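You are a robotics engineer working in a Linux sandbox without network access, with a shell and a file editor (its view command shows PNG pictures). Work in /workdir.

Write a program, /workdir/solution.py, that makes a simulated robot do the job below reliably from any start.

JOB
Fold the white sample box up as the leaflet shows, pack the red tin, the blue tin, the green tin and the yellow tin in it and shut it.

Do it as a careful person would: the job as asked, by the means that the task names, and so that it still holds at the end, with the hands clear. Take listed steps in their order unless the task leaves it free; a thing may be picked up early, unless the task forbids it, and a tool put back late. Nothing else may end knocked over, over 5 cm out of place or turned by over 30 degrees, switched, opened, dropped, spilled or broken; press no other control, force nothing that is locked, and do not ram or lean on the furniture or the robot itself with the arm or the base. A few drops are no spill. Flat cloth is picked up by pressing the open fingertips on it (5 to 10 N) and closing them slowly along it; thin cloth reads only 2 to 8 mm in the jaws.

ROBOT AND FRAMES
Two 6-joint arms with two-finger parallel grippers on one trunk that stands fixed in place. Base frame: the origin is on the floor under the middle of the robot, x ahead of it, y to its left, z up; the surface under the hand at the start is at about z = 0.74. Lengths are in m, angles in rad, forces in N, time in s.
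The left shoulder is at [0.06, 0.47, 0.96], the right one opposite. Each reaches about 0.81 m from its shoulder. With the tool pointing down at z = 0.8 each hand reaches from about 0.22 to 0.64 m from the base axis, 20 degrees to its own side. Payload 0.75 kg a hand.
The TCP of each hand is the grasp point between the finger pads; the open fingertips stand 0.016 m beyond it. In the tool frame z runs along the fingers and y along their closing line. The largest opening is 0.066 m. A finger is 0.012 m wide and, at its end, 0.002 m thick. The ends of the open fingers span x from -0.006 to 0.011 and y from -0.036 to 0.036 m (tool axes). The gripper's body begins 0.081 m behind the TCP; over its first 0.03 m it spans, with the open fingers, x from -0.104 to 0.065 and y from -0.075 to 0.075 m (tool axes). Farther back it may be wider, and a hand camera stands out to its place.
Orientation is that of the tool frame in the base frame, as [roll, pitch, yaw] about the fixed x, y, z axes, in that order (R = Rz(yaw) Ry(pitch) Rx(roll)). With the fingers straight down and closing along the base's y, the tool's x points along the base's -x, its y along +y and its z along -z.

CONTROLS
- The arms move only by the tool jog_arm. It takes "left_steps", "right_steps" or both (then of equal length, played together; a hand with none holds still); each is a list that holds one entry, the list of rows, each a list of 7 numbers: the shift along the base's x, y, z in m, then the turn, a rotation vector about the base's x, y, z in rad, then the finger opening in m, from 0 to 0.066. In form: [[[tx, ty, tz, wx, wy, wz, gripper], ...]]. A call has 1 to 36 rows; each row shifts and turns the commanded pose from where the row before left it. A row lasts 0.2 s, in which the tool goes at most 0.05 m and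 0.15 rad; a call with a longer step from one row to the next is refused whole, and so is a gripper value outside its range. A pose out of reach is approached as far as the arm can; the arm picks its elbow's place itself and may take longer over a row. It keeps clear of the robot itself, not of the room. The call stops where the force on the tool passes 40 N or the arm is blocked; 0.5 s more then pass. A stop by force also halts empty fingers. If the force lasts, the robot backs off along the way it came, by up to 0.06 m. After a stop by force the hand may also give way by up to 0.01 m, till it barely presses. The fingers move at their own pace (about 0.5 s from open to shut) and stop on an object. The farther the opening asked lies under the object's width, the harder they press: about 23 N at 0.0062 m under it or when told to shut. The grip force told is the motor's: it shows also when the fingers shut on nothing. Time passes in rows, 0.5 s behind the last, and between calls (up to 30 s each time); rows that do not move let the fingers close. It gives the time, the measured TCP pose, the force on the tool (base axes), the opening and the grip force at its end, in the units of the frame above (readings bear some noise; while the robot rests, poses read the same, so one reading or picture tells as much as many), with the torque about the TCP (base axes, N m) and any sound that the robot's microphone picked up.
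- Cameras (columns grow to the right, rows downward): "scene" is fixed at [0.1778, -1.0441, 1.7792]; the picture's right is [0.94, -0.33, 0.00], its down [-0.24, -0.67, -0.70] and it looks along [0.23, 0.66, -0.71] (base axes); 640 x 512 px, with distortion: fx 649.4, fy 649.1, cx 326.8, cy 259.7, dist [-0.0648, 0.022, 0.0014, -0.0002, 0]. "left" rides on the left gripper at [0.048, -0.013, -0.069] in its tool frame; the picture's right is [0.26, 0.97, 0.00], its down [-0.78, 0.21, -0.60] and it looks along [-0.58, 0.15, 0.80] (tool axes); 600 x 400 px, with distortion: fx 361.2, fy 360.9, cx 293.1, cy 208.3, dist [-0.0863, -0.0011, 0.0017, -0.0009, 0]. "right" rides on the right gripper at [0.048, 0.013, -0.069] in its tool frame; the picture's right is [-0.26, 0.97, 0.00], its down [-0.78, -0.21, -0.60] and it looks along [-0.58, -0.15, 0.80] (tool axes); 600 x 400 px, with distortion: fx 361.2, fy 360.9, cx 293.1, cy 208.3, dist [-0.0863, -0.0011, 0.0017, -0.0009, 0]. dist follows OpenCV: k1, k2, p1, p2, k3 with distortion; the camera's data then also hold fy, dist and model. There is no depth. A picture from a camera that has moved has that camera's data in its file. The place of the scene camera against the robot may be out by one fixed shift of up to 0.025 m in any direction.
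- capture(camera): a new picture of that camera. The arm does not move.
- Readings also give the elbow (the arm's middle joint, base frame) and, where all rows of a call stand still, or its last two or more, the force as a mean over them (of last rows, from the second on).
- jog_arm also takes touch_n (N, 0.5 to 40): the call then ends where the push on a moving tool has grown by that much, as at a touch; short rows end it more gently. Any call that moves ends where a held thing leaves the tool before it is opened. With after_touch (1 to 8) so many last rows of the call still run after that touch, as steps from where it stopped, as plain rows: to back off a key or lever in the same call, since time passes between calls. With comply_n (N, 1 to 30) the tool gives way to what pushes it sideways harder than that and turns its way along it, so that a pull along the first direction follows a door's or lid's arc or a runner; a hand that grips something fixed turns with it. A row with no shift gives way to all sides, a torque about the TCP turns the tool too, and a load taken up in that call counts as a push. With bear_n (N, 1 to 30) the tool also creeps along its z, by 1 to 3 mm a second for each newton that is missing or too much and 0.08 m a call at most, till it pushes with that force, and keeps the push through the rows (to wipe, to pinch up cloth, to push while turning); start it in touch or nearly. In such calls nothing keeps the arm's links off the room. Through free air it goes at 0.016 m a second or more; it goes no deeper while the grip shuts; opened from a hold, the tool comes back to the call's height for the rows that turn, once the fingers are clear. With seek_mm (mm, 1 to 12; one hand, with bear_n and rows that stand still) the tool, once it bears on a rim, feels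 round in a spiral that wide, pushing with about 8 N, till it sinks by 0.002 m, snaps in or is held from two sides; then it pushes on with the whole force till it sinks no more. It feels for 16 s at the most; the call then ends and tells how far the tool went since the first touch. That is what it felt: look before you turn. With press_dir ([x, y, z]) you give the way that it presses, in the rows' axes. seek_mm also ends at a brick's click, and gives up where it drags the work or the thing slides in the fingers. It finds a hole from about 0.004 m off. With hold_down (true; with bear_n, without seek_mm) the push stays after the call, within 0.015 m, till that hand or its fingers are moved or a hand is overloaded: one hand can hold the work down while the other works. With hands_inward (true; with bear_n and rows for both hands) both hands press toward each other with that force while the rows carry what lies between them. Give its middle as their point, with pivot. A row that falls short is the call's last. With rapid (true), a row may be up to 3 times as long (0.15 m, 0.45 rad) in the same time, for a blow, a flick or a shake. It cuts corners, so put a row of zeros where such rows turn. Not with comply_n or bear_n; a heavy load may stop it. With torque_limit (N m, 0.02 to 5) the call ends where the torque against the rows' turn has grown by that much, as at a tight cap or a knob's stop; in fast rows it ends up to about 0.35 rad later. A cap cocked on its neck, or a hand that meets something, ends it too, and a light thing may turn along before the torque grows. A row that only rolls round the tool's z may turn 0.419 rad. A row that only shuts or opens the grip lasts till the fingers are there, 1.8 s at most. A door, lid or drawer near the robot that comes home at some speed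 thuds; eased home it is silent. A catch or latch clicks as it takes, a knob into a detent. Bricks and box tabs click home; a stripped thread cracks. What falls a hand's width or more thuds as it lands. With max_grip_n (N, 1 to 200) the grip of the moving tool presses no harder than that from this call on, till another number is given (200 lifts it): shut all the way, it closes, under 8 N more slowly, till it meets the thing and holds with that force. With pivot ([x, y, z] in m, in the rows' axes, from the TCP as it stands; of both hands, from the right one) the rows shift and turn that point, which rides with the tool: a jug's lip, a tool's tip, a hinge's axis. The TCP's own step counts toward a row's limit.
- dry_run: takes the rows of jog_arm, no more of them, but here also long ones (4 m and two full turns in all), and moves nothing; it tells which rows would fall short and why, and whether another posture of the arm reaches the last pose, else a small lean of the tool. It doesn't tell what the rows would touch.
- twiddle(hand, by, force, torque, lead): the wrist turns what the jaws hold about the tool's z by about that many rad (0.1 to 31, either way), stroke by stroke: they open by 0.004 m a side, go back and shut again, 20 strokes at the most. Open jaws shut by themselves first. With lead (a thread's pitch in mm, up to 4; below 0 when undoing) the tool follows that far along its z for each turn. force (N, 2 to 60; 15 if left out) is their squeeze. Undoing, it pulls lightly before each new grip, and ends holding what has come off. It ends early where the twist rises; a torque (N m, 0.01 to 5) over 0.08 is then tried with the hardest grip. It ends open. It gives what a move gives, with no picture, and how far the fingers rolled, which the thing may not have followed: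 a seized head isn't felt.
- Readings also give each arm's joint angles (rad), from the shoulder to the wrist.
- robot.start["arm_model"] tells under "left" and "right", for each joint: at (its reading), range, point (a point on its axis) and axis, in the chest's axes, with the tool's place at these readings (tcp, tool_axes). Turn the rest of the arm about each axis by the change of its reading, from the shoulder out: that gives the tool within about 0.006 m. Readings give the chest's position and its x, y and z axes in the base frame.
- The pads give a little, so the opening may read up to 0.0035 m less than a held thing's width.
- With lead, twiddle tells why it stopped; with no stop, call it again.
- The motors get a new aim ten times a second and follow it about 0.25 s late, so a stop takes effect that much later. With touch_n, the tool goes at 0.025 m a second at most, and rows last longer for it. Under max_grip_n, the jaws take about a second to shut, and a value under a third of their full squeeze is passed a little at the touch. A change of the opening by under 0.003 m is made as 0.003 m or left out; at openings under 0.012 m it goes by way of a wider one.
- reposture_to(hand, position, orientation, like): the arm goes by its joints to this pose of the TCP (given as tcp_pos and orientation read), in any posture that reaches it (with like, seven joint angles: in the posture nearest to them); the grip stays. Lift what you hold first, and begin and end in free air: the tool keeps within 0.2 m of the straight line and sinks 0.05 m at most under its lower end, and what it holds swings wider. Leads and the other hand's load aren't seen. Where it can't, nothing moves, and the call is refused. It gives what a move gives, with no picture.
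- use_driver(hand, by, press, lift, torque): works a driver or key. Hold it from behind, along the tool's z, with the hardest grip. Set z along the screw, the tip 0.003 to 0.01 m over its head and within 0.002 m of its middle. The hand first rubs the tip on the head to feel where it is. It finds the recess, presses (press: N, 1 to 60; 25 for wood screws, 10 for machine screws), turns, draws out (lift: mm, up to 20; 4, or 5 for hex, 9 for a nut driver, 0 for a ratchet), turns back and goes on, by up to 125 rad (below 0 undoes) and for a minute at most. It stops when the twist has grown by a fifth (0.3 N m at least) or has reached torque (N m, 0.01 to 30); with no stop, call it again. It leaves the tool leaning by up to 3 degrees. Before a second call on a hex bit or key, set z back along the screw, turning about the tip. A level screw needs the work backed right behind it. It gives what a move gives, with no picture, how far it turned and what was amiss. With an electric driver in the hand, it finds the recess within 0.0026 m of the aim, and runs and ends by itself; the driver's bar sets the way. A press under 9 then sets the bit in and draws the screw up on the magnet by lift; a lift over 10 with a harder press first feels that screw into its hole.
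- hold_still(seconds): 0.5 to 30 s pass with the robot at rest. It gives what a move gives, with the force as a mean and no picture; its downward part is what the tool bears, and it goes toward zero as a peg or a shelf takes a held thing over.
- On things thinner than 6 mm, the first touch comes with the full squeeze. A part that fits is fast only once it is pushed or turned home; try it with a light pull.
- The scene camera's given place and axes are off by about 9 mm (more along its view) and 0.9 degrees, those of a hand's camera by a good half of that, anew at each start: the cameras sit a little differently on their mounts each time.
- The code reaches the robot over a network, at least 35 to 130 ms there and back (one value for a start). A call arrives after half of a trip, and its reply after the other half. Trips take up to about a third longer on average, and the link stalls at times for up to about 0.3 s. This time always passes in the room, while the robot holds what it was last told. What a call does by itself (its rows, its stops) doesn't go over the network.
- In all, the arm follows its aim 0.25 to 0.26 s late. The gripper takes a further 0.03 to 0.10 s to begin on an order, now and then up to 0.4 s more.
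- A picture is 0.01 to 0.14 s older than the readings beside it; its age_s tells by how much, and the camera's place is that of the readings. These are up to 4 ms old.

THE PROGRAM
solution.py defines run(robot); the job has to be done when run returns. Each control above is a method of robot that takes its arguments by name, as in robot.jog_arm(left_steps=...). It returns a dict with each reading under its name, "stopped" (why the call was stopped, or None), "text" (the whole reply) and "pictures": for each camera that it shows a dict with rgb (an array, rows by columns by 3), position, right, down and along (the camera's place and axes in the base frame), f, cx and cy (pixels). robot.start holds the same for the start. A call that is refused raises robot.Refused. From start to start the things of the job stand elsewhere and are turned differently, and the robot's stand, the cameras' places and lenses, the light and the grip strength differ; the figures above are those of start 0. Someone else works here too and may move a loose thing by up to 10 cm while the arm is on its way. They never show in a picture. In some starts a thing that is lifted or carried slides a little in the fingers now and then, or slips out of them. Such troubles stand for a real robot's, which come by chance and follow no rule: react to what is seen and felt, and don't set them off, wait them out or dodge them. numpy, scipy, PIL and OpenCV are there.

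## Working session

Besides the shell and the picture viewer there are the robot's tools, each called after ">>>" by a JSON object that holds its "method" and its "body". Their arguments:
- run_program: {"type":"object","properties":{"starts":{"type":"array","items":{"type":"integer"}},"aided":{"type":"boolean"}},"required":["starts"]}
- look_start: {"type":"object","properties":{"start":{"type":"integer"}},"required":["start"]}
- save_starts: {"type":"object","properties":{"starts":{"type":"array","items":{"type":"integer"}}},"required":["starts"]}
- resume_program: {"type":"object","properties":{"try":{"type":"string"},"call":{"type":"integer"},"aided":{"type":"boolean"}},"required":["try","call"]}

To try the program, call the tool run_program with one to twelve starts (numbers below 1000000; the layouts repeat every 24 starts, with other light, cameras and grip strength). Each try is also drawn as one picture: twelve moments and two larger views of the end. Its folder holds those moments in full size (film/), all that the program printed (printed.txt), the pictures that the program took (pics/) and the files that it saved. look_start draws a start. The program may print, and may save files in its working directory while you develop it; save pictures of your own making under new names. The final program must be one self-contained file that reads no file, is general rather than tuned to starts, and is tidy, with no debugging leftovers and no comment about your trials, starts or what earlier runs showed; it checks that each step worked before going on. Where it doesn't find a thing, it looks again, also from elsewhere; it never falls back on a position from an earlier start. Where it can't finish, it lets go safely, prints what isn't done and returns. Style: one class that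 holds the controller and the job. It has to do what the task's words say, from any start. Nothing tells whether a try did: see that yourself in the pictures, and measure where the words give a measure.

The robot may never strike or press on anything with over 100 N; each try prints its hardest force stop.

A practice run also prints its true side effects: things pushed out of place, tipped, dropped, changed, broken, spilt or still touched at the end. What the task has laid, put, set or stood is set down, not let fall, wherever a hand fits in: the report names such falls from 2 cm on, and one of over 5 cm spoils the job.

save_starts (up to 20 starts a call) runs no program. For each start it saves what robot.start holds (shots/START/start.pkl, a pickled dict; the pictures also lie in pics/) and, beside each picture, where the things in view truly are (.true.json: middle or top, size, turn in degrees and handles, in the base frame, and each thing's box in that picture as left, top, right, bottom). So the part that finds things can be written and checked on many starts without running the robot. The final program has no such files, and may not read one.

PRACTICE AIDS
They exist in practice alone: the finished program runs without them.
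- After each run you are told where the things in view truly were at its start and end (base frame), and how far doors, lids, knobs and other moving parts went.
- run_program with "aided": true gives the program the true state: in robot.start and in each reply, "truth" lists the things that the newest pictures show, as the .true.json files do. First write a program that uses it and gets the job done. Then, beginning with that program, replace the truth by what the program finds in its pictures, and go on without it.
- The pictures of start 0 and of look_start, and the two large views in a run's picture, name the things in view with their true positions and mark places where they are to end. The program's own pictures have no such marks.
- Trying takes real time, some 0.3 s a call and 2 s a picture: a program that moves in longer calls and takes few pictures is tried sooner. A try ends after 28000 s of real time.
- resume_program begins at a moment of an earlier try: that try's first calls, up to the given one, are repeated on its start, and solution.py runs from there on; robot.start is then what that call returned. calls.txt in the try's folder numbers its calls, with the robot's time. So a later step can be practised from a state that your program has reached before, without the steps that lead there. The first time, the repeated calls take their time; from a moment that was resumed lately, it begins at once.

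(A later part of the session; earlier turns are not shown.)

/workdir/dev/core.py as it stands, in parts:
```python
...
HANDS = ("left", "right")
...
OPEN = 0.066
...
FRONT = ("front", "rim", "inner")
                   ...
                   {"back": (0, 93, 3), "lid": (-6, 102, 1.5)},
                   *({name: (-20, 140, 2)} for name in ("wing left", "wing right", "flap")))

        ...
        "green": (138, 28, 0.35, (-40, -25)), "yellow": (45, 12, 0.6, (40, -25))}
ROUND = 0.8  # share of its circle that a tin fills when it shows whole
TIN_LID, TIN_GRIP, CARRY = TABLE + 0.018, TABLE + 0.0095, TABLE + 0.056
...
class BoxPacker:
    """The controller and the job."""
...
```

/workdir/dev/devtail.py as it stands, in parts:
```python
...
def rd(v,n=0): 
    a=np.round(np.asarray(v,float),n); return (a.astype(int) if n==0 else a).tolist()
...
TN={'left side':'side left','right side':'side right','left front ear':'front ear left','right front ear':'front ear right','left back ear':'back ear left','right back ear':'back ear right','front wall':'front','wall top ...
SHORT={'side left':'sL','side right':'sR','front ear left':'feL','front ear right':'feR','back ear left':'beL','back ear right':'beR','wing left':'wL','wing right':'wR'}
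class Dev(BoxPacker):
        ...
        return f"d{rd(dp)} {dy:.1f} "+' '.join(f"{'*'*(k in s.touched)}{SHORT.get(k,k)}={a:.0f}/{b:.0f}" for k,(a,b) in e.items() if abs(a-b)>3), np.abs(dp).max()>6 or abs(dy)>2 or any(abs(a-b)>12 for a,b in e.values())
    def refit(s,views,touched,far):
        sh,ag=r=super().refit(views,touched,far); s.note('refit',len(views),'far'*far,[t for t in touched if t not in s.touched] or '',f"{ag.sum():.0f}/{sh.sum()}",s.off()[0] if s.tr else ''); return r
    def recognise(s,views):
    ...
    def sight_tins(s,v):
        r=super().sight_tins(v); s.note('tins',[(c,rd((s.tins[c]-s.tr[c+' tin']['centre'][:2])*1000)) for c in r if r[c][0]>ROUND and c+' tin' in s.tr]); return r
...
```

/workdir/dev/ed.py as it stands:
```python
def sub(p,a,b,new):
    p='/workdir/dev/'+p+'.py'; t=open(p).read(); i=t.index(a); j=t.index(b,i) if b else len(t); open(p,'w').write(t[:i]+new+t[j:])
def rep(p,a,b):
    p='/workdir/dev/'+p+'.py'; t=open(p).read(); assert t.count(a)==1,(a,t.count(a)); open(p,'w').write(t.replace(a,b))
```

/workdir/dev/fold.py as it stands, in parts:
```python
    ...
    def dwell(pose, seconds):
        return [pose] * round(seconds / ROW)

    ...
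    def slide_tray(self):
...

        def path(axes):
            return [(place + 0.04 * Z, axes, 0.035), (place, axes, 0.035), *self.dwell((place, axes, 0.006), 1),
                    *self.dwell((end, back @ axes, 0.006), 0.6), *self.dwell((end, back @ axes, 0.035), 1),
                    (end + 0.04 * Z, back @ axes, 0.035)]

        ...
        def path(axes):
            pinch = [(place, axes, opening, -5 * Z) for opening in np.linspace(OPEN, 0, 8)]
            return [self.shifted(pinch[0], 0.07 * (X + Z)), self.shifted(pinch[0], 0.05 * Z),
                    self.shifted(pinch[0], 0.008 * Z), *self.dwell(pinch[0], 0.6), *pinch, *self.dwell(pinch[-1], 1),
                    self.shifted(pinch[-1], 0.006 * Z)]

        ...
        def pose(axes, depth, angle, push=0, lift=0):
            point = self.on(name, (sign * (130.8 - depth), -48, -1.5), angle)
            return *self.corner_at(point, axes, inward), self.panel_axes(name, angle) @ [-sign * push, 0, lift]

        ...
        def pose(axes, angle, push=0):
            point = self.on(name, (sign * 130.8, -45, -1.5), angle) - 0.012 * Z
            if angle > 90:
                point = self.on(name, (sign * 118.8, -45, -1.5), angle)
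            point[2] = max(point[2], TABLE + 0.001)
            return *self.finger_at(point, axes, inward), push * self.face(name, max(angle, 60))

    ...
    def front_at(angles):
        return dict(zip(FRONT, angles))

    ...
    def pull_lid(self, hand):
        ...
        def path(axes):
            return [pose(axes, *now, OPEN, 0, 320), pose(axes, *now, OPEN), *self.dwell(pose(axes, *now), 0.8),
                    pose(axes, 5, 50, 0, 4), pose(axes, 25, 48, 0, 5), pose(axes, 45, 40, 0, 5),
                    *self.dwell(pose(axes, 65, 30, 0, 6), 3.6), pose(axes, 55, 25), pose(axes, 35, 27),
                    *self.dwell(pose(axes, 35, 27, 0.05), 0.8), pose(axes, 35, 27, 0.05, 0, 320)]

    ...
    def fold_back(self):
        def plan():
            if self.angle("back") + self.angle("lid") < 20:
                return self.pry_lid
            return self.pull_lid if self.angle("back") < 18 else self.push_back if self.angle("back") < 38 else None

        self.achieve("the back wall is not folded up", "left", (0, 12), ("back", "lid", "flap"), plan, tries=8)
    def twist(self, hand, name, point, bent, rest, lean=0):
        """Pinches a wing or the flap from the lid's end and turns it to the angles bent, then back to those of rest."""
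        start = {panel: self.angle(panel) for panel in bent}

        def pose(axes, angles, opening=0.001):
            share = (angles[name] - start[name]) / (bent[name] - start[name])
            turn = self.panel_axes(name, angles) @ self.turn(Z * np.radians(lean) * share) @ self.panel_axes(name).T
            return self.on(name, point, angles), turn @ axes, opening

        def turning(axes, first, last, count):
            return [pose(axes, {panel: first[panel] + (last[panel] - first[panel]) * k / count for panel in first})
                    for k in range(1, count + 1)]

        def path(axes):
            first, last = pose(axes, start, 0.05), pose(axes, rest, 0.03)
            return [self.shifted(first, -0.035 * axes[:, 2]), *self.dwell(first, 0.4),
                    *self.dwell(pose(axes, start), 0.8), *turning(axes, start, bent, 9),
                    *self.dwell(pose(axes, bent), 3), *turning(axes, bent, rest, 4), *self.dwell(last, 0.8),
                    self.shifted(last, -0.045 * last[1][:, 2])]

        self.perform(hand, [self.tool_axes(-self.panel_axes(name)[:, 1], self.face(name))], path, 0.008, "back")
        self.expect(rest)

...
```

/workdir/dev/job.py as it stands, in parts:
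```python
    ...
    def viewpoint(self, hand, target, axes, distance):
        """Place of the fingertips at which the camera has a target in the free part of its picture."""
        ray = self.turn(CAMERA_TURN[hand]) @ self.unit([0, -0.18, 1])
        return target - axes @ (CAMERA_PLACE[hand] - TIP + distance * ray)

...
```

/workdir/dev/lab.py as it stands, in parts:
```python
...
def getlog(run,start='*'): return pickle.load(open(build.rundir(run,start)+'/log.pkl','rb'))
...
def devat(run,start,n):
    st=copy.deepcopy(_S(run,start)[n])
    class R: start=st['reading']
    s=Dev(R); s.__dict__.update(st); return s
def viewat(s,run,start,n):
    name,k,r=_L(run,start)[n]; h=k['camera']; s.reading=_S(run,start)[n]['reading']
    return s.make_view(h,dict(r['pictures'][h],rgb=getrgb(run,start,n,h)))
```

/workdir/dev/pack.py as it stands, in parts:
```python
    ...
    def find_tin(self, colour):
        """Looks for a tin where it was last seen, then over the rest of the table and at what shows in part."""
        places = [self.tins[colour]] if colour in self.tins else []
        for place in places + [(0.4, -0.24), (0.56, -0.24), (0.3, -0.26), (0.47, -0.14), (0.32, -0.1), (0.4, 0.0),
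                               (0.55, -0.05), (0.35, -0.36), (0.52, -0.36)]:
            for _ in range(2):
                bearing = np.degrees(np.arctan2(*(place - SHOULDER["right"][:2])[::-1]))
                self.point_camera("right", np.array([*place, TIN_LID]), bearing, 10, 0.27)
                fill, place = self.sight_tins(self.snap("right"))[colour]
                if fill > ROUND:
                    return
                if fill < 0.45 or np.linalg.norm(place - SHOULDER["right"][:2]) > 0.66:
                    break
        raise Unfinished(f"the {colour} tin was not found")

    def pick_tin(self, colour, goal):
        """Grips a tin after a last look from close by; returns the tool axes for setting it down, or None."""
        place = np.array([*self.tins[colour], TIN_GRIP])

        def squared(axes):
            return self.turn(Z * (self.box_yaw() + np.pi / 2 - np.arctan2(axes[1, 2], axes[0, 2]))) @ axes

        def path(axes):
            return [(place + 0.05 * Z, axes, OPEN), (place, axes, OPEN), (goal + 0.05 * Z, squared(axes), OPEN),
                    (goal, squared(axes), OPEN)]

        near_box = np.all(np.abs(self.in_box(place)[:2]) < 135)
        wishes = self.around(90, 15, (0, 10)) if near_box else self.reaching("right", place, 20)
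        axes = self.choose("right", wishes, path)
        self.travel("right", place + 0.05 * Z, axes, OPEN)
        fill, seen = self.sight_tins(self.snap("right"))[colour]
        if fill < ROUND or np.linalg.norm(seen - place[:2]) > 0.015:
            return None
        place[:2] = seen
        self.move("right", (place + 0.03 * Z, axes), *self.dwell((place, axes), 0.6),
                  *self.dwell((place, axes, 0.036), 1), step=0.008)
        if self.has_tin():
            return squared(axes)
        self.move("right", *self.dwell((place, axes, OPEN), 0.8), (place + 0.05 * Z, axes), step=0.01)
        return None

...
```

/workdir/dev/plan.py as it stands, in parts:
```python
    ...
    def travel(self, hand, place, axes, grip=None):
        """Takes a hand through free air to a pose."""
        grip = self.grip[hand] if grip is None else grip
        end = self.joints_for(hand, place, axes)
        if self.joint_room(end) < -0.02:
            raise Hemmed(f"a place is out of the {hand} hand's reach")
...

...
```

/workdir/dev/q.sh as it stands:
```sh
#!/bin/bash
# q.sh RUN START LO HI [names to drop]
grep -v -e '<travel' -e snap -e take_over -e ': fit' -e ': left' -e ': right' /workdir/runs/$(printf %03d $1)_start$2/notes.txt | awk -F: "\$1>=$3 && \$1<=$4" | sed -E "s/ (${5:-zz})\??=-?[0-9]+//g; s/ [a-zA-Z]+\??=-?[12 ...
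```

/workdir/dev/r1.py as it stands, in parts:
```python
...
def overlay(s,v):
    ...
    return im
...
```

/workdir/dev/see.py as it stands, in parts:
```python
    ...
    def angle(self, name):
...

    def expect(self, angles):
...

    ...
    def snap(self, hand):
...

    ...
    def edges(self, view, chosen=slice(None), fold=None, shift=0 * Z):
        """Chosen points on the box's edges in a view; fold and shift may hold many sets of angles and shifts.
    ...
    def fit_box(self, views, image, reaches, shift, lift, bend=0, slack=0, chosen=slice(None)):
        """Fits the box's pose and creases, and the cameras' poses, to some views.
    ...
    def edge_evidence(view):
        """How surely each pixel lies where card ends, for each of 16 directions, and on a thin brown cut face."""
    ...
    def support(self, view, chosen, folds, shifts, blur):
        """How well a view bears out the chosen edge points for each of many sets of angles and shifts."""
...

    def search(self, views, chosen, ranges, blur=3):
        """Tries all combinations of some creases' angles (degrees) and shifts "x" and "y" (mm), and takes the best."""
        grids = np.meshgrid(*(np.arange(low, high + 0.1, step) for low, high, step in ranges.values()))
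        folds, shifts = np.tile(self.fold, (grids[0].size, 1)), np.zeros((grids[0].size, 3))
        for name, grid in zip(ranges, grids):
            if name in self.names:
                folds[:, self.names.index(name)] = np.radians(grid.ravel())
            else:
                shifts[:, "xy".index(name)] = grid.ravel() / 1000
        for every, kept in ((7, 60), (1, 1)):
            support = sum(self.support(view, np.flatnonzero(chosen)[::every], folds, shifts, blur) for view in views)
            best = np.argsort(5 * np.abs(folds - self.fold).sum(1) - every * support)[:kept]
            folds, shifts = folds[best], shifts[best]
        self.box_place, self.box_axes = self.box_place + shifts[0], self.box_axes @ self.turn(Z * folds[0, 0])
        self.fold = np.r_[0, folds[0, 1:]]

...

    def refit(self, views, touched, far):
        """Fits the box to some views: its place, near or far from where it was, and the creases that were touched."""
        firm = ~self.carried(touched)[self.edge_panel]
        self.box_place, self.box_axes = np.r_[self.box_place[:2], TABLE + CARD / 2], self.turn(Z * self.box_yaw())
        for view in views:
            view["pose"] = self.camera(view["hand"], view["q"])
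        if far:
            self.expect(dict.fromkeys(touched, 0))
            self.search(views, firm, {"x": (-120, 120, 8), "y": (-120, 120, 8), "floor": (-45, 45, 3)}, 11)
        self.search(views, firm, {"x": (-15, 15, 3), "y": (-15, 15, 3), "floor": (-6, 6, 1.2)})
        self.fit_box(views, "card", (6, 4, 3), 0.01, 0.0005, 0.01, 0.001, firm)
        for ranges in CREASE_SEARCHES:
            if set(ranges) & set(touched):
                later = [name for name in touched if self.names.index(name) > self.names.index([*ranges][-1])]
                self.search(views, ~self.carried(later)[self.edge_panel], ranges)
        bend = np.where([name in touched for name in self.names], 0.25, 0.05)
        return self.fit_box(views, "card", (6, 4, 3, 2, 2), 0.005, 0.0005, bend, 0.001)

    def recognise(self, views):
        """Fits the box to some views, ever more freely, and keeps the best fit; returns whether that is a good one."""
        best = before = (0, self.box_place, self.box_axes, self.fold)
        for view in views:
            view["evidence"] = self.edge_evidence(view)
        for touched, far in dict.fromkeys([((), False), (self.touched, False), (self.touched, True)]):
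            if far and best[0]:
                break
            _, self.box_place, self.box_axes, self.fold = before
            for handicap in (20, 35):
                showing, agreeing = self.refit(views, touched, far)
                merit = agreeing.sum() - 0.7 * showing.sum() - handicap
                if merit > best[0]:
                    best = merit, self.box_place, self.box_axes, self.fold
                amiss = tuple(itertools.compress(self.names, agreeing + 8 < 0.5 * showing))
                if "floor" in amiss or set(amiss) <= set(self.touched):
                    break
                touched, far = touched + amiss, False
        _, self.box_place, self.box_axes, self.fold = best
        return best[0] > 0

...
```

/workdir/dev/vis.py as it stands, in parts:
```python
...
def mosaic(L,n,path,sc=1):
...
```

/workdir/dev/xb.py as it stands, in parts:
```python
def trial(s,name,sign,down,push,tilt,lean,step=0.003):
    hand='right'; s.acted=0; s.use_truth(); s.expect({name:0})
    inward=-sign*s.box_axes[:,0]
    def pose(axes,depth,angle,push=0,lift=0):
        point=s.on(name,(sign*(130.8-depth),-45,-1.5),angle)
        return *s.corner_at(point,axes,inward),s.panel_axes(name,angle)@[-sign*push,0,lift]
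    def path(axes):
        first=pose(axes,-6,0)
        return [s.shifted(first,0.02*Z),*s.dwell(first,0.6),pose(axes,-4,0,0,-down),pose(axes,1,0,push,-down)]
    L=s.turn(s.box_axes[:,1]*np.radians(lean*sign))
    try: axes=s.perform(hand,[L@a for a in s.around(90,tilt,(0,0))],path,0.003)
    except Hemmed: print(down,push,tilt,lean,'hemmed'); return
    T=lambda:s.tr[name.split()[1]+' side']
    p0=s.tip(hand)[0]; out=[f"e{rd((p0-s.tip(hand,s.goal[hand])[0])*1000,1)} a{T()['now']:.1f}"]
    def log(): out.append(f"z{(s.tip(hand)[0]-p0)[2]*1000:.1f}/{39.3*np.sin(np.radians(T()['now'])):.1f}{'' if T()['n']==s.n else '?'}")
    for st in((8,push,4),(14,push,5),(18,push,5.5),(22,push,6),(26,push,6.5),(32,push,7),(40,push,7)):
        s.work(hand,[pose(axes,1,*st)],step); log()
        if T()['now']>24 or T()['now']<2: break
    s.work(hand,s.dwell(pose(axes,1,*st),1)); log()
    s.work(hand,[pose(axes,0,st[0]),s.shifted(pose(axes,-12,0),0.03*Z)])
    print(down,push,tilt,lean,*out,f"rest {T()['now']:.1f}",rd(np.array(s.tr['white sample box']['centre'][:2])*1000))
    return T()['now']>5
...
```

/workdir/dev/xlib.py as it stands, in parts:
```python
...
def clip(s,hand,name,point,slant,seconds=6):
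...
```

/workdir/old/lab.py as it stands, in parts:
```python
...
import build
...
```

View /workdir/v/a.png

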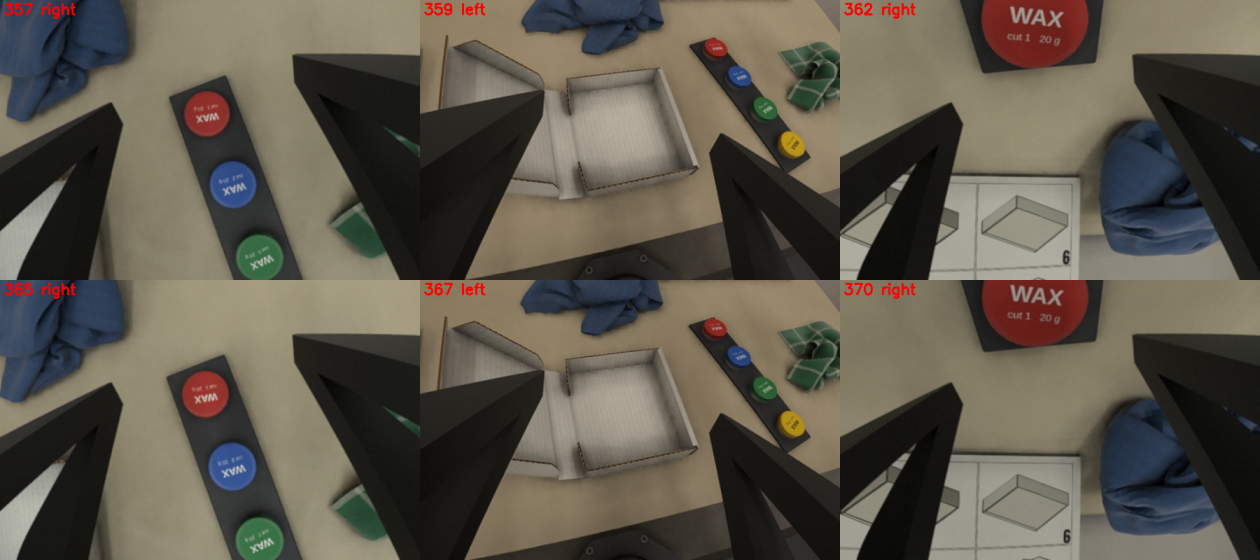

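```bash
cd /workdir
python3 - <<'E'
import sys; sys.path.insert(0,'dev')
from ed import *
rep('pack','''        def path(axes):
            return [(place + 0.05 * Z, axes, OPEN), (place, axes, OPEN), (goal + 0.05 * Z, squared(axes), OPEN),
                    (goal, squared(axes), OPEN)]
''','''        def path(axes):
            return [(self.viewpoint("right", place, axes, 0.155), axes, OPEN), (place, axes, OPEN),
                    (goal + 0.05 * Z, squared(axes), OPEN), (goal, squared(axes), OPEN)]
''')
rep('pack','''        self.travel("right", place + 0.05 * Z, axes, OPEN)
        fill, seen = self.sight_tins(self.snap("right"))[colour]
        if fill < ROUND or np.linalg.norm(seen - place[:2]) > 0.015:
            return None
        place[:2] = seen
''','''        self.travel("right", *path(axes)[0])
        fill, seen = self.sight_tins(self.snap("right"))[colour]
        if fill < IN_PART or np.linalg.norm(seen - place[:2]) > 0.015:
            return None
        place[:2] = self.tins[colour]
''')
rep('pack','if fill < 0.45 or','if fill < IN_PART or')
rep('core','ROUND = 0.8  # share of its circle that a tin fills when it shows whole','ROUND, IN_PART = 0.8, 0.45  # share of its circle that a tin fills when it shows whole, and in part')
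E
cat dev/r1.py dev/r2.py; for s in 24 40 42 39; do echo == $s; grep -v -e '^ *File' -e '^    ' -e Traceback -e Attrib runs/054_start$s/printed.txt | cut -c1-200; done
```

```text
import sys,time; sys.path.insert(0,'/workdir/dev')
from lab import *
from lab import _L,_S
def looks(run,st,lo=0,hi=9999):
    notes=open(build.rundir(run,st)+'/notes.txt').read().split('\n')
    S=_S(run,st); L=_L(run,st); out=[]
    for n,(name,k,r) in L.items():
        if name=='capture' and k['camera']!='scene' and lo<=n<=hi and 'acted' in S[n]:
            a=S[n]['acted']
            if out and out[-1][0]==a:
                if S[n]['touched'] and len(out[-1][1])<2: out[-1][1].append(n)
            elif not any(L[m][0]=='capture' for m in range(a+1,n)): out.append((a,[n]))
    return [o[1] for o in out]
def overlay(s,v):
    im=cv2.resize(np.uint8(np.clip(v['colour']*230,0,255)),None,fx=1,fy=1)
    im[v['hidden']>0]=im[v['hidden']>0]//2+np.uint8([0,0,70])
    p,pan,f,a,good=s.match_edges(v,'card',2); px=s.project(v,p)
    for q,g,ff in zip(px,good,f): cv2.circle(im,tuple(np.int32(q*16)),20,(0,200,0) if g and np.linalg.norm(q-ff)<1.2 else (255,0,0),-1,cv2.LINE_AA,4)
    return im
def errors(s,run,st,ns):
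    t=devat(run,st,ns[-1]); t.use_truth()
    e={TN[k]:(s.angle(TN[k]),x['now']) for k,x in t.tr.items() if k in TN and x['n']>=t.acted}
    return (s.box_place-t.box_place)[:2]*1000,np.degrees(s.box_yaw()-t.box_yaw()),e
def one(run,st,ns,**k):
    s=devat(run,st,ns[0]); V=[viewat(s,run,st,n) for n in ns]; t=time.time()
    [v.update(evidence=s.edge_evidence(v)) for v in V]; sh,ag=BoxPacker.refit(s,V,s.touched,False); dp,dy,e=errors(s,run,st,ns)
    I=s.names.index
    txt=' '.join(f"{'*'*(k in s.touched)}{SHORT.get(k,k)}={a:.0f}/{b:.0f}({ag[I(k)]:.0f}/{sh[I(k)]})" for k,(a,b) in e.items() if abs(a-b)>3)
    return s,V,f"{ns} {time.time()-t:.0f}s {ag.sum():.0f}/{sh.sum()}={ag.sum()/sh.sum():.2f} d{rd(dp)} {dy:.1f} {txt}",bool(txt) or np.abs(dp).max()>2.5 or ag.sum()<.65*sh.sum()
if __name__=='__main__':
    run,st=sys.argv[1].split('_'); ims=[]
    for ns in looks(int(run),st,int(sys.argv[2]),int(sys.argv[3])):
        s,V,txt,bad=one(int(run),st,ns)
        if bad or len(sys.argv)>4: print(txt,flush=True)
        ims+=[overlay(s,v) for v in V]
    if len(sys.argv)>4: mosaic(ims,min(3,len(ims)),'/workdir/v/a.png',float(sys.argv[4]))
from r1 import *
from lab import _S,_L
run,st=sys.argv[1].split('_'); run=int(run); mode=sys.argv[4]; rng=np.random.default_rng(int(sys.argv[5]) if len(sys.argv)>5 else 0); N=0
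R={k:v for d in CREASE_SEARCHES for k,v in d.items()}
for ns in looks(run,st,int(sys.argv[2]),int(sys.argv[3])):
    s=devat(run,st,ns[0]); V=[viewat(s,run,st,n) for n in ns]; s.tr=_S(run,st)[ns[-1]]['tr']; s.n=ns[-1]; s.notes=[]
    if 'fold' in mode:
        if len(ns)<2: continue
        s.expect({k:rng.uniform(*R[k][:2]) for k in s.touched})
    if 'move' in mode:
        if s.touched: continue
        d=rng.uniform(-1,1,2)*rng.choice([.03,.09]); s.box_place=s.box_place+np.r_[d,0]; s.box_axes=s.turn(Z*rng.uniform(-.2,.2))@s.box_axes
    t=time.time(); ok=BoxPacker.recognise(s,V); N+=1
    if not ok or s.off()[1] or 'all' in mode: print(ns,ok,f'{time.time()-t:.0f}s',' | '.join(x.split('refit')[1] for x in s.notes)[-230:],flush=True)
print(N,'looks',f'{time.time()-t:.0f}s')
== 24
mode 2
258 PERC d[-1, -2] -0.3 *front=43/46 *inner=222/70
265 heard click, click
 0@0 1@34 2@36 3@102 4@124 5@133 6@158 7@175 8@194 9@204 10@223 11@233 12@272 13@312 14@335 15@353 16@365 17@368 18@386 19@405 20@423 21@441 22@465
466  box [405, -2, 741] y1 t0 sL?=90 beL=89 back=87 feL=90 front=89 wL?=91 lid?=95 sR?=90 rim=80 beR?=89 flap?=84 wR?=97 feR?=90 inner=99
== end @466 t=1542
== 40
mode 0
256 heard click, click
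286 STOP row 3 (left hand): the force on the tool passed i
295 PERC d[1, -1] 0.3 *lid=49/63 *flap=-30/-48
353 PERC unrecognised
  why (joints, room, card, arm): [117, 26, 46, 74, 24, -7, 66, 62, 8] at [39, 15, 0, 1, 39, 10, 15, 15, 15]
  why (joints, room, card, arm): [117, 25, 48, 74, 23, 110, 66, 62, 0] at [39, 15, 0, 1, 39, 1, 15, 15, 15]
406 LETGO the left hand has no room for its work ['achieve', 'twist_flap', 'twist', 'perform', 'choose']
413 PERC d[1, 1] 0.0 *flap=-20/-62
423 left hand out of reach, row 21 (row 21: the arm would meet the robot's body; short by 0.006 m and 0.087 rad)
508 STOP row 5 (right hand): the held thing left the tool;
 0@0 1@31 2@33 3@99 4@114 5@123 6@148 7@165 8@184 9@194 10@212 11@222 12@263 13@325 14@353 15@403 16@440 17@443 18@461 19@478 20@496 21@529 22@553
554  box [393, -3, 741] y-1 t0 feL=90 front=89 rim=81 inner=98 sL?=90 feR?=90 sR?=90 beL=89 wL?=98 lid?=95 back=87 beR?=89 wR?=96 flap?=84
== end @554 t=1948
== 42
mode 3
268 PERC d[1, 1] -0.1 feR=86/90 feL=86/90 *front=77/90 *inner=187/266
285 heard click, click
 0@0 1@32 2@34 3@96 4@118 5@127 6@152 7@169 8@188 9@198 10@217 11@227 12@293 13@332 14@349 15@366 16@376 17@379 18@399 19@416 20@434 21@451 22@475
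476  box [396, -5, 741] y0 t0 sL?=90 beL=89 feL=90 back=87 front=89 wL?=97 rim=80 inner=99 lid?=96 sR?=90 flap?=84 wR?=98 beR?=89 feR?=90
== end @476 t=1513
== 39
mode 2
77 STOP row 7 (left hand): the force on the tool passed i
190 LETGO the left side does not come off the table []
355 heard click, click
 0@0 1@35 2@37 3@130 4@145 5@222 6@246 7@263 8@281 9@291 10@310 11@320 12@362 13@397 14@422 15@439 16@449 17@452 18@470 19@489 20@507 21@525 22@549
550  box [406, -6, 741] y1 t0 sL?=90 beL=89 feL=90 back=87 wL?=98 front=89 rim=81 inner=98 lid?=95 flap?=84 wR?=93 beR?=89 sR?=90 feR?=90
== end @550 t=1899
```

```bash
cd /workdir; grep -n "IN_PART" dev/*.py; python3 dev/r1.py 51_6 278 281 1; dev/q.sh 51 6 268 284 'sL|sR|beL|beR|feL|feR'
```

```text
dev/core.py:74:ROUND, IN_PART = 0.8, 0.45  # share of its circle that a tin fills when it shows whole, and in part
dev/pack.py:35:                if fill < IN_PART or np.linalg.norm(place - SHOULDER["right"][:2]) > 0.66:
dev/pack.py:55:        if fill < IN_PART or np.linalg.norm(seen - place[:2]) > 0.015:
[279, 281] 3s 518/600=0.86 d[-2, -1] -0.1 *rim=85/18(43/81) *inner=102/4(9/10)
268: l[2, 54, 6] e[3, -1, 4] g0 F25 r[5, -114, 37] e[0, -8, -6] g66 F30 box [399, -7, 741] y2 rim=36 inner=16 <pry_front
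269: l[2, 54, 6] e[3, -1, 4] g0 F22 r[5, -130, 42] e[0, 1, -1] g66 F18 box [400, -7, 741] y2 rim=16 inner=3 <pry_front
273: refit 2   579/612 d[-2, -2] 0.0 
273: refit 2   573/613 d[-2, -2] -0.0 
275: l[2, 54, 6] e[3, -1, 4] g0 F27 r[0, -77, 75] e[0, -24, 1] g36 F17 box [400, -7, 741] y2 front=66 rim=29 inner=9 <raise_front
276: l[2, 54, 6] e[3, -1, 4] g0 F25 r[0, -52, 74] e[0, 1, 1] g36 F14 box [400, -7, 741] y2 front=90 rim=27 inner=8 <raise_front
277: l[2, 54, 6] e[3, -1, 4] g0 F23 r[0, -108, 111] e[0, 0, -3] g36 F10 box [400, -8, 741] y2 front=47 rim=18 inner=4 <raise_front
281: refit 2   476/643 d[-2, -1] -0.0 *front=51/47 *inner=81/70
281: refit 2   518/600 d[-2, -1] -0.1 *inner=234/70
283: l[0, 52, 6] e[3, -1, 4] g0 F23 r[1, -68, 29] e[1, 11, 22] g37 F15 box [400, -8, 741] y2 front=90 rim=88 inner=14 <roll_front
284: l[-1, 52, 6] e[3, -2, 4] g0 F3 r[0, -69, 25] e[0, 9, 18] g29 F13 box [400, -8, 741] y2 front=89 rim=97 inner=25 <roll_front
284: 284 STOP row 4 (right hand): the held thing left the tool;
```

View /workdir/v/a.png

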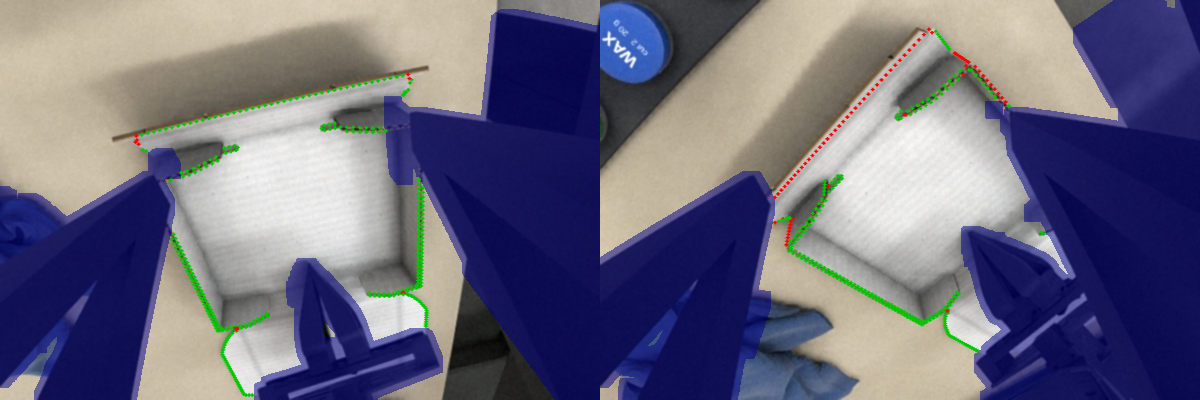

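```bash
cd /workdir/dev; cat > t1.py <<'E'
from r1 import *
s=devat(51,'6',279); V=[viewat(s,51,'6',n) for n in (279,281)]
[v.update(evidence=s.edge_evidence(v)) for v in V]
BoxPacker.refit(s,V,s.touched,False)
s.expect(s.front_at((47,18,4)))
bend=np.where([n in FRONT for n in s.names],0.25,0.05)
sh,ag=s.fit_box(V,"card",(6,4,3,2,2),0.005,0.0005,bend,0.001)
print([round(s.angle(n)) for n in FRONT],ag.sum(),sh.sum(),[(n,int(a),int(b)) for n,a,b in zip(s.names,ag,sh) if n in FRONT])
ims=[]
for v in V:
    ch=np.flatnonzero(s.edge_panel==s.names.index('inner'))
    p,px,ac,shows,cut=s.edges(v,ch)
    ev=np.array([cv2.dilate(l,np.ones((3,3))) for l in v['evidence']])
    c,r=np.int32(px[shows]+.5).T; d=np.int32(np.round(np.arctan2(*ac[shows].T[::-1])*8/np.pi))%16
    up=s.edge_point[ch][shows][:,2]>0
    for m in (up,~up): print(m.sum(),cut[shows][m].sum(),ev[d,r,c][m].mean().round(2),ev[16,r,c][m].mean().round(2))
    ims+=[overlay(s,v),np.uint8(np.dstack([v['card']]*3).clip(0,1)*255)]
mosaic(ims,2,'/workdir/v/a.png',1)
E
python3 t1.py
```

```text
[50, 15, 2] 611.0 652 [('front', 24, 28), ('rim', 0, 0), ('inner', 136, 139)]
40 40 1.0 0.96
40 40 0.25 1.0
30 30 1.0 0.99
29 29 0.68 1.0
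```

View /workdir/v/a.png

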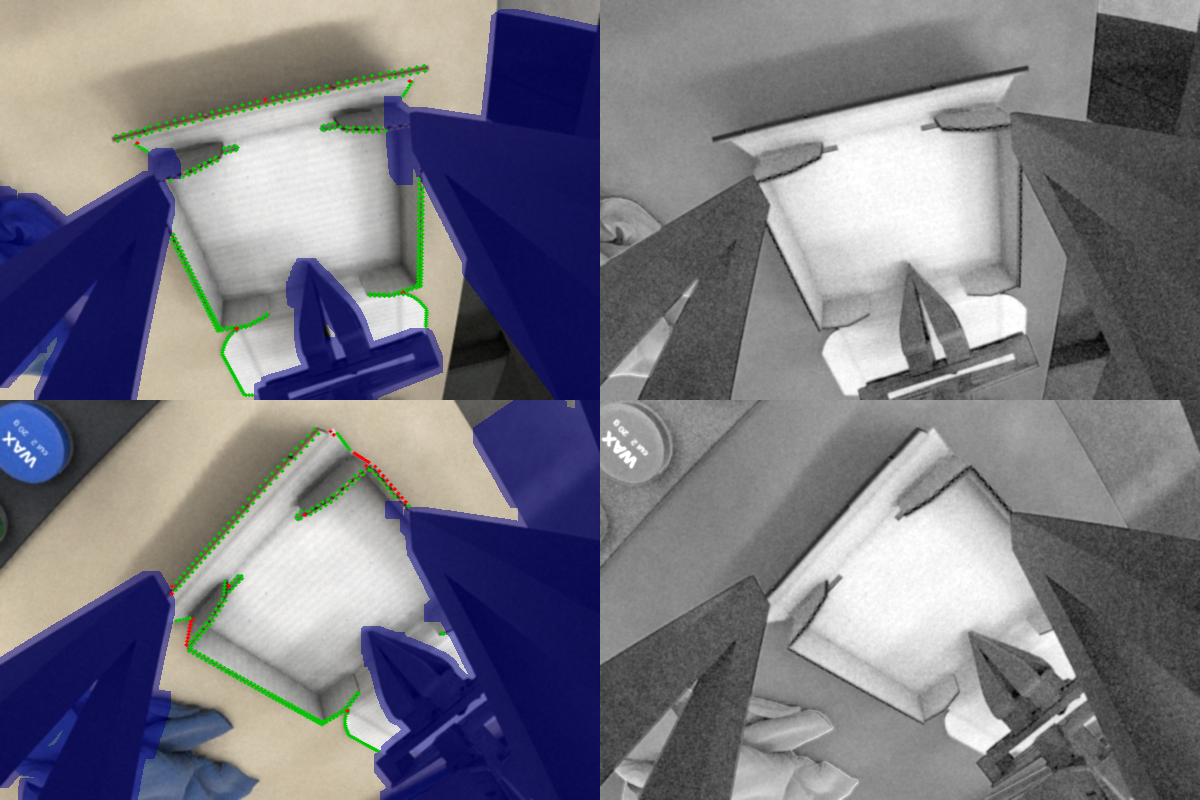

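```bash
cd /workdir/dev; cat > t1.py <<'E'
from r1 import *
s=devat(51,'6',279); V=[viewat(s,51,'6',n) for n in (279,281)]
[v.update(evidence=s.edge_evidence(v)) for v in V]
def search(views,chosen,ranges,blur=3):
    if 'front' in ranges:
        grids = np.meshgrid(*(np.arange(low, high + 0.1, step) for low, high, step in ranges.values()))
        folds, shifts = np.tile(s.fold, (grids[0].size, 1)), np.zeros((grids[0].size, 3))
        I=[s.names.index(n) for n in ranges]
        for i,g in zip(I,grids): folds[:,i]=np.radians(g.ravel())
        folds[0,I]=np.radians([50,15,2])
        for every in (7,1):
          for bl in (3,5):
            t=time.time(); sup=every*sum(s.support(v,np.flatnonzero(chosen)[::every],folds,shifts,bl) for v in views)
            o=np.argsort(-sup)[:7]; print(every,bl,round(time.time()-t,1),'true',sup[0].round(),[(rd(np.degrees(folds[k,I])),int(sup[k])) for k in o])
    BoxPacker.search(s,views,chosen,ranges,blur)
s.search=search
BoxPacker.refit(s,V,s.touched,False)
E
python3 t1.py
```

```text
7 3 1.8 true 282.0 [([45, 82, 98], 298), ([48, 22, -2], 294), ([48, 2, 22], 294), ([45, 82, 94], 292), ([54, 2, 10], 284), ([57, 2, 2], 282), ([50, 15, 2], 282)]
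7 5 1.8 true 323.0 [([45, 22, 6], 333), ([54, 2, 10], 330), ([48, 2, 22], 325), ([48, 22, -2], 323), ([50, 15, 2], 323), ([57, 2, 2], 321), ([39, 22, 18], 321)]
1 3 12.3 true 282.0 [([45, 82, 98], 299), ([45, 82, 94], 290), ([48, 2, 22], 287), ([48, 22, -2], 285), ([50, 15, 2], 282), ([45, 82, 90], 280), ([57, 2, 2], 277)]
1 5 12.1 true 315.0 [([45, 22, 6], 323), ([54, 2, 10], 320), ([45, 82, 98], 318), ([48, 2, 22], 315), ([50, 15, 2], 314), ([48, 22, -2], 314), ([39, 22, 18], 313)]
```

```bash
cd /workdir/dev; python3 - <<'E'
from ed import *
rep('see','def search(self, views, chosen, ranges, blur=3):','def search(self, views, chosen, ranges, blur=3, trust=5):')
rep('see','''        """Tries all combinations of some creases' angles (degrees) and shifts "x" and "y" (mm), and takes the best."""
''','''        """Tries all combinations of some creases' angles (degrees) and shifts "x" and "y" (mm), and takes the best.

        trust tells how many edge points it takes to outweigh one radian's change from the expected angles.
        """
''')
rep('see','np.argsort(5 * np.abs','np.argsort(trust * np.abs')
rep('see','def refit(self, views, touched, far):','def refit(self, views, touched, far, trust):')
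rep('see','[self.edge_panel], ranges)\n','[self.edge_panel], ranges, trust=trust)\n')
rep('see','''        for touched, far in dict.fromkeys([((), False), (self.touched, False), (self.touched, True)]):
''','''        searches = [(self.touched, False, trust) for trust in (50, 5) if self.touched]
        for touched, far, trust in [((), False, 5), *searches, (self.touched, True, 5)]:
''')
rep('see','self.refit(views, touched, far)\n','self.refit(views, touched, far, trust)\n')
rep('devtail','def refit(s,views,touched,far):\n        sh,ag=r=super().refit(views,touched,far)','def refit(s,views,touched,far,trust=5):\n        sh,ag=r=super().refit(views,touched,far,trust)')
rep('r1','s.touched,False)','s.touched,False,5)')
E
python3 r2.py 51_6 278 281 all
cat > lg.py <<'E'
from lab import *
run,st=sys.argv[1].split('_'); L=getlog(int(run),st); lo,hi=map(int,sys.argv[2:4]); keep=sys.argv[4].split(',')
for n,(name,k,r) in L.items():
    if lo<=n<=hi and name=='jog_arm':
        tr={t['name'].replace('white sample box ',''):t for t in r.get('truth',[])}; b=tr.get('white sample box')
        print(n,*[f"{h[0]}{len(k[h+'_steps'][0])} {rd(np.array(r[h+'_tcp_pos'])*1000)} g{r[h+'_grip_width']*1000:.0f} F{rd(r[h+'_wrist_force'])}" for h in HANDS if h+'_steps' in k and h[0] in sys.argv[5]],
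          b and f"box{rd(np.array(b['centre'][:2])*1000)} y{b['yaw']:.0f}",*[f"{SHORT.get(TN[q],TN[q])}={t['now']:.0f}" for q,t in tr.items() if q in TN and SHORT.get(TN[q],TN[q]) in keep],r['stopped'] or '')
E
python3 lg.py 54_40 264 325 back,lid,flap r | cut -c1-130; python3 lg.py 54_36 262 300 back,lid,flap r | cut -c1-130
```

```text
[279, 281] True 6s  2   476/643 d[-2, -1] -0.0 *front=51/47 *inner=81/70 |  2   612/651 d[-2, -1] -0.0  |  2   518/600 d[-2, -1] -0.1 *inner=234/70
1 looks 6s
264 r11 [333, -382, 1034] g66 F[11, 5, 1] box[400, -13] y-1 back=0 lid=-0 
265 box[399, -11] y-1 back=0 lid=-0 
266 box[399, -11] y-1 flap=1 lid=-0 
267 r18 [401, -131, 929] g66 F[-13, -14, -3] box[399, -11] y-1 
269 r10 [395, 3, 818] g0 F[3, 3, 4] box[399, -11] y-1 back=0 
270 r8 [395, 5, 761] g0 F[-6, -8, 7] box[399, -11] y-1 back=0 
271 r3 [395, 5, 759] g0 F[-8, -12, 22] box[399, -11] y-1 back=0 
272 box[399, -11] y-1 back=0 
274 box[399, -11] y-1 flap=1 back=0 lid=-0 
275 r29 [395, 5, 759] g0 F[2, -3, 25] box[399, -11] y-1 flap=1 lid=3 back=1 
276 r36 [395, 5, 759] g0 F[-1, -2, 24] box[400, -11] y-1 flap=2 back=62 lid=15 
277 r9 [395, 5, 759] g0 F[0, -3, 24] box[400, -11] y-1 flap=2 back=62 lid=15 
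278 r6 [395, 6, 759] g0 F[-5, -7, 23] box[400, -11] y-1 flap=2 back=61 
279 box[400, -11] y-1 back=20 
281 box[400, -11] y-1 back=20 
282 box[400, -11] y-1 back=20 
284 box[400, -10] y-1 flap=1 back=20 
285 r36 [397, 4, 759] g0 F[0, -5, 23] box[401, -12] y-2 lid=80 back=-0 flap=-97 
286 r30 [399, 3, 759] g0 F[-5, -7, 4] box[403, -14] y-3 lid=79 back=-0 flap=-95 stopped in row 3 (left hand): the force on the too
289 r12 [399, 3, 759] g0 F[-1, -6, 26] box[403, -14] y-3 lid=52 flap=-48 back=18 
290 box[403, -14] y-3 back=12 
291 box[403, -14] y-3 back=12 
293 box[403, -13] y-3 back=12 
294 box[403, -13] y-3 back=12 
296 box[403, -13] y-3 flap=-45 back=12 
297 r36 [399, 4, 759] g0 F[4, 0, 20] box[403, -13] y-3 back=7 
298 r10 [399, 4, 759] g0 F[5, 0, 20] box[403, -13] y-3 back=7 
299 r27 [399, 4, 759] g0 F[-3, -9, 23] box[403, -13] y-3 back=7 flap=-45 
300 box[403, -13] y-3 back=7 
301 box[403, -13] y-3 back=7 
303 box[403, -13] y-3 back=7 
304 box[403, -13] y-3 back=7 
306 box[403, -12] y-3 flap=-45 back=7 
307 r36 [399, 5, 759] g0 F[0, -4, 22] box[403, -12] y-3 flap=-7 back=64 lid=31 
308 r11 [399, 5, 759] g0 F[-1, -4, 22] box[403, -12] y-3 flap=-7 back=64 lid=31 
309 r27 [399, 5, 759] g0 F[0, -4, 22] box[403, -12] y-3 flap=-22 back=28 
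310 box[403, -12] y-3 back=28 
311 box[403, -12] y-3 back=28 
313 box[403, -12] y-3 back=28 
314 box[403, -12] y-3 back=28 
316 box[403, -12] y-3 flap=-22 back=28 
317 r36 [399, 5, 759] g0 F[6, 3, 22] box[403, -12] y-3 back=63 lid=40 
318 r21 [399, 5, 759] g0 F[-2, -10, 21] box[403, -12] y-3 back=91 lid=5 
319 r26 [399, 5, 759] g0 F[8, 5, 21] box[403, -12] y-3 back=45 
320 box[403, -12] y-3 back=45 
321 box[403, -12] y-3 back=45 
323 box[403, -12] y-3 back=45 
324 box[403, -12] y-3 back=45 
262 box[399, -10] y1 back=0 lid=-0 
263 box[399, -10] y1 flap=0 lid=-0 
264 r18 [403, -128, 927] g66 F[-13, -14, -3] box[399, -10] y1 
266 r10 [397, 2, 817] g0 F[2, 1, 5] box[399, -10] y1 back=0 
267 r8 [397, 3, 760] g0 F[-8, -10, 6] box[399, -10] y1 back=-0 
268 r3 [398, 4, 760] g0 F[-3, -5, 23] box[399, -9] y1 back=0 
269 box[399, -9] y1 back=0 
271 box[399, -9] y1 flap=0 back=0 lid=-0 
272 r29 [398, 4, 760] g0 F[-2, -7, 26] box[399, -9] y1 flap=0 lid=3 back=2 
273 r36 [398, 3, 760] g0 F[-4, -8, 25] box[400, -10] y0 flap=2 back=0 
274 r9 [398, 3, 760] g0 F[-4, -8, 25] box[400, -10] y0 flap=2 back=0 
275 r6 [398, 3, 760] g0 F[-3, -4, 26] box[400, -10] y0 back=0 
276 box[400, -10] y0 back=0 
278 box[400, -9] y0 back=0 
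279 box[400, -9] y0 back=0 
281 box[400, -9] y0 flap=1 back=0 
282 r36 [399, 4, 760] g0 F[-2, -7, 23] box[400, -9] y0 flap=1 back=62 lid=32 
283 r12 [399, 4, 760] g0 F[-2, -6, 24] box[400, -9] y0 flap=1 back=63 lid=32 
284 r27 [399, 4, 760] g0 F[3, 2, 23] box[400, -9] y0 flap=1 back=27 
285 box[400, -9] y0 back=27 lid=39 
286 box[400, -9] y0 back=27 lid=39 
288 box[400, -9] y0 back=27 
289 box[400, -9] y0 back=27 
291 box[400, -9] y0 flap=1 back=27 
292 r36 [399, 4, 760] g0 F[1, -3, 23] box[400, -9] y0 back=62 lid=41 
293 r21 [399, 4, 759] g0 F[0, -6, 24] box[400, -9] y0 back=91 lid=5 
294 r26 [399, 4, 760] g0 F[-5, -8, 22] box[400, -9] y0 back=45 flap=-0 
295 box[400, -8] y0 back=45 lid=24 
296 box[400, -8] y0 back=45 lid=24 
298 box[400, -8] y0 back=45 flap=-0 
299 box[400, -8] y0 back=45 
```

```bash
cd /workdir/dev; python3 - <<'E'
from ed import *
rep('fold','''            if self.angle("back") + self.angle("lid") < 20:
                return self.pry_lid
            return self.pull_lid if self.angle("back") < 18 else self.push_back if self.angle("back") < 38 else None
''','''            back, slope = self.angle("back"), self.angle("back") + self.angle("lid")
            if slope < 20:
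                return self.pry_lid
            return self.pull_lid if back < 18 or slope < 50 else self.push_back if back < 38 else None
''')
rep('fold','''*self.dwell(pose(axes, *now), 0.8),
                    pose(axes, 5, 50, 0, 4),''','''*self.dwell(pose(axes, *now), 0.8),
                    *self.dwell(pose(axes, 5, 85), 3.6 * (now[1] < 28)),
                    pose(axes, 5, 50, 0, 4),''')
rep('fold','start = {panel: self.angle(panel) for panel in bent}','start = {panel: max(self.angle(panel), -10) for panel in bent}')
rep('core','{name: (-20, 140, 2)}','{name: (-80, 140, 2)}')
E
python3 lg.py 54_39 130 224 sL,sR r | grep -v g66.*zzz | awk '$2 ~ /^r/' | cut -c1-110 | grep -v -E ', (8[5-9]|9|10)[0-9]+\] g'; for s in 31 43; do echo; python3 lg.py 54_$s 100 140 sL,sR r | awk '$2 ~ /^r/' | cut -c1-130 | grep -v -E ', (8[5-9]|9|10)[0-9]+\] g'; done
```

```text
139 r10 [516, -59, 789] g66 F[-2, -1, 4] box[407, -4] y-2 sR=1 sL=0 
140 r36 [490, -60, 801] g66 F[13, 1, -4] box[407, -5] y-3 sR=59 sL=0 
141 r14 [521, -61, 809] g66 F[-24, -14, 3] box[407, -5] y-3 sR=29 sL=0 
148 r31 [310, -52, 791] g66 F[-7, -7, 8] box[407, -5] y-3 sL=0 sR=29 
149 r36 [348, -64, 800] g66 F[-2, -1, -9] box[406, -5] y-2 sL=0 sR=29 
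150 r14 [305, -53, 807] g66 F[9, 8, -10] box[406, -5] y-2 sL=0 sR=29 
155 r22 [310, -54, 791] g66 F[-1, 0, 4] box[407, -5] y-2 sL=0 sR=29 
156 r36 [348, -63, 800] g66 F[-3, 0, -8] box[407, -6] y-2 sL=0 sR=29 
157 r14 [302, -53, 806] g66 F[10, 9, -8] box[407, -6] y-2 sL=0 sR=29 
162 r22 [310, -54, 790] g66 F[1, 1, 5] box[407, -6] y-2 sL=0 sR=29 
163 r36 [350, -66, 800] g66 F[-2, -1, -8] box[408, -6] y-1 sL=0 sR=29 
164 r14 [302, -53, 807] g66 F[9, 10, -8] box[408, -6] y-1 sL=0 sR=29 
169 r22 [313, -57, 790] g66 F[0, 0, 4] box[408, -6] y-1 sL=0 sR=29 
170 r36 [355, -68, 801] g66 F[-2, 1, -8] box[410, -6] y-1 sL=0 sR=29 
171 r14 [304, -56, 806] g66 F[10, 9, -8] box[410, -6] y-1 sL=0 sR=29 
176 r22 [316, -57, 790] g66 F[3, 2, 3] box[410, -6] y-1 sL=0 sR=29 
177 r36 [361, -70, 802] g66 F[-2, -2, -7] box[417, -5] y1 sL=0 sR=29 
178 r14 [307, -57, 806] g66 F[9, 9, -8] box[417, -5] y1 sL=0 sR=29 
183 r21 [323, -59, 790] g66 F[-2, 0, 4] box[417, -6] y1 sL=0 sR=29 
184 r36 [372, -72, 803] g66 F[-3, -2, -6] box[424, -4] y3 sL=0 sR=29 
185 r14 [316, -59, 807] g66 F[9, 9, -8] box[424, -4] y3 sL=0 sR=29 
197 r14 [430, -152, 821] g0 F[-2, -1, 4] box[424, -3] y3 sR=29 sL=0 
199 r35 [393, -154, 818] g0 F[-3, -2, -9] box[399, -6] y0 
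209 r12 [304, -59, 790] g66 F[0, -1, 6] box[400, -8] y0 sL=0 sR=29 
210 r36 [342, -68, 802] g66 F[-1, 0, -6] box[399, -8] y0 sL=0 sR=29 
211 r14 [298, -60, 807] g66 F[9, 9, -8] box[400, -8] y0 sL=0 sR=28 
216 r22 [306, -61, 790] g66 F[2, 4, 5] box[400, -8] y0 sL=0 sR=28 
217 r36 [344, -69, 804] g66 F[-3, -1, -5] box[400, -8] y0 sL=22 sR=28 
218 r14 [298, -60, 808] g66 F[10, 9, -9] box[400, -8] y0 sL=22 sR=28 

110 r36 [506, -38, 835] g66 F[-22, -17, 0] box[402, 6] y1 sR=0 sL=0 
111 r5 [505, -38, 781] g66 F[-1, -2, 4] box[402, 6] y1 sR=0 sL=0 
112 r36 [499, -40, 761] g66 F[-18, -13, 2] box[402, 5] y1 sR=1 sL=0 stopped in row 14 (right hand): the force on the tool passed i
115 r13 [503, -60, 806] g66 F[21, 15, -7] box[402, 5] y1 sR=1 sL=0 
121 r23 [504, -38, 782] g66 F[5, 4, 4] box[402, 5] y1 sR=1 sL=0 
122 r36 [499, -40, 760] g66 F[-16, -13, 1] box[402, 4] y1 sR=2 sL=0 stopped in row 14 (right hand): the force on the tool passed i
125 r13 [503, -60, 805] g66 F[20, 16, -7] box[402, 4] y1 sR=1 sL=0 
131 r23 [504, -39, 780] g66 F[2, 1, 4] box[402, 4] y1 sR=1 sL=0 
132 r36 [481, -42, 792] g66 F[25, 12, -4] box[402, 4] y0 sR=58 sL=0 
133 r14 [510, -40, 799] g66 F[-23, -16, 3] box[402, 4] y0 sR=27 sL=0 

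108 r36 [497, -38, 833] g66 F[-22, -15, 0] box[396, 19] y-2 sR=0 sL=0 
109 r5 [495, -38, 778] g66 F[-2, -1, 5] box[396, 19] y-2 sR=0 sL=0 
110 r36 [490, -37, 759] g66 F[-13, -9, 0] box[396, 19] y-3 sR=0 sL=0 stopped in row 14 (right hand): the force on the tool passed 
113 r12 [493, -60, 801] g66 F[20, 14, -8] box[395, 19] y-3 sR=0 sL=0 
119 r24 [497, -38, 782] g66 F[7, 3, 4] box[395, 19] y-3 sR=0 sL=0 
120 r36 [489, -39, 761] g66 F[-14, -9, 2] box[395, 19] y-3 sR=3 sL=0 stopped in row 19 (right hand): the force on the tool passed 
123 r12 [491, -62, 803] g66 F[19, 13, -8] box[394, 19] y-3 sR=1 sL=0 
129 r24 [496, -39, 781] g66 F[3, 2, 5] box[395, 19] y-3 sR=1 sL=0 
130 r36 [472, -39, 790] g66 F[24, 11, -5] box[395, 18] y-3 sR=58 sL=0 
131 r14 [502, -40, 800] g66 F[-22, -14, 4] box[395, 18] y-3 sR=27 sL=0 
140 r31 [283, -23, 787] g66 F[-5, -8, 6] box[395, 18] y-3 sL=0 sR=27 
```

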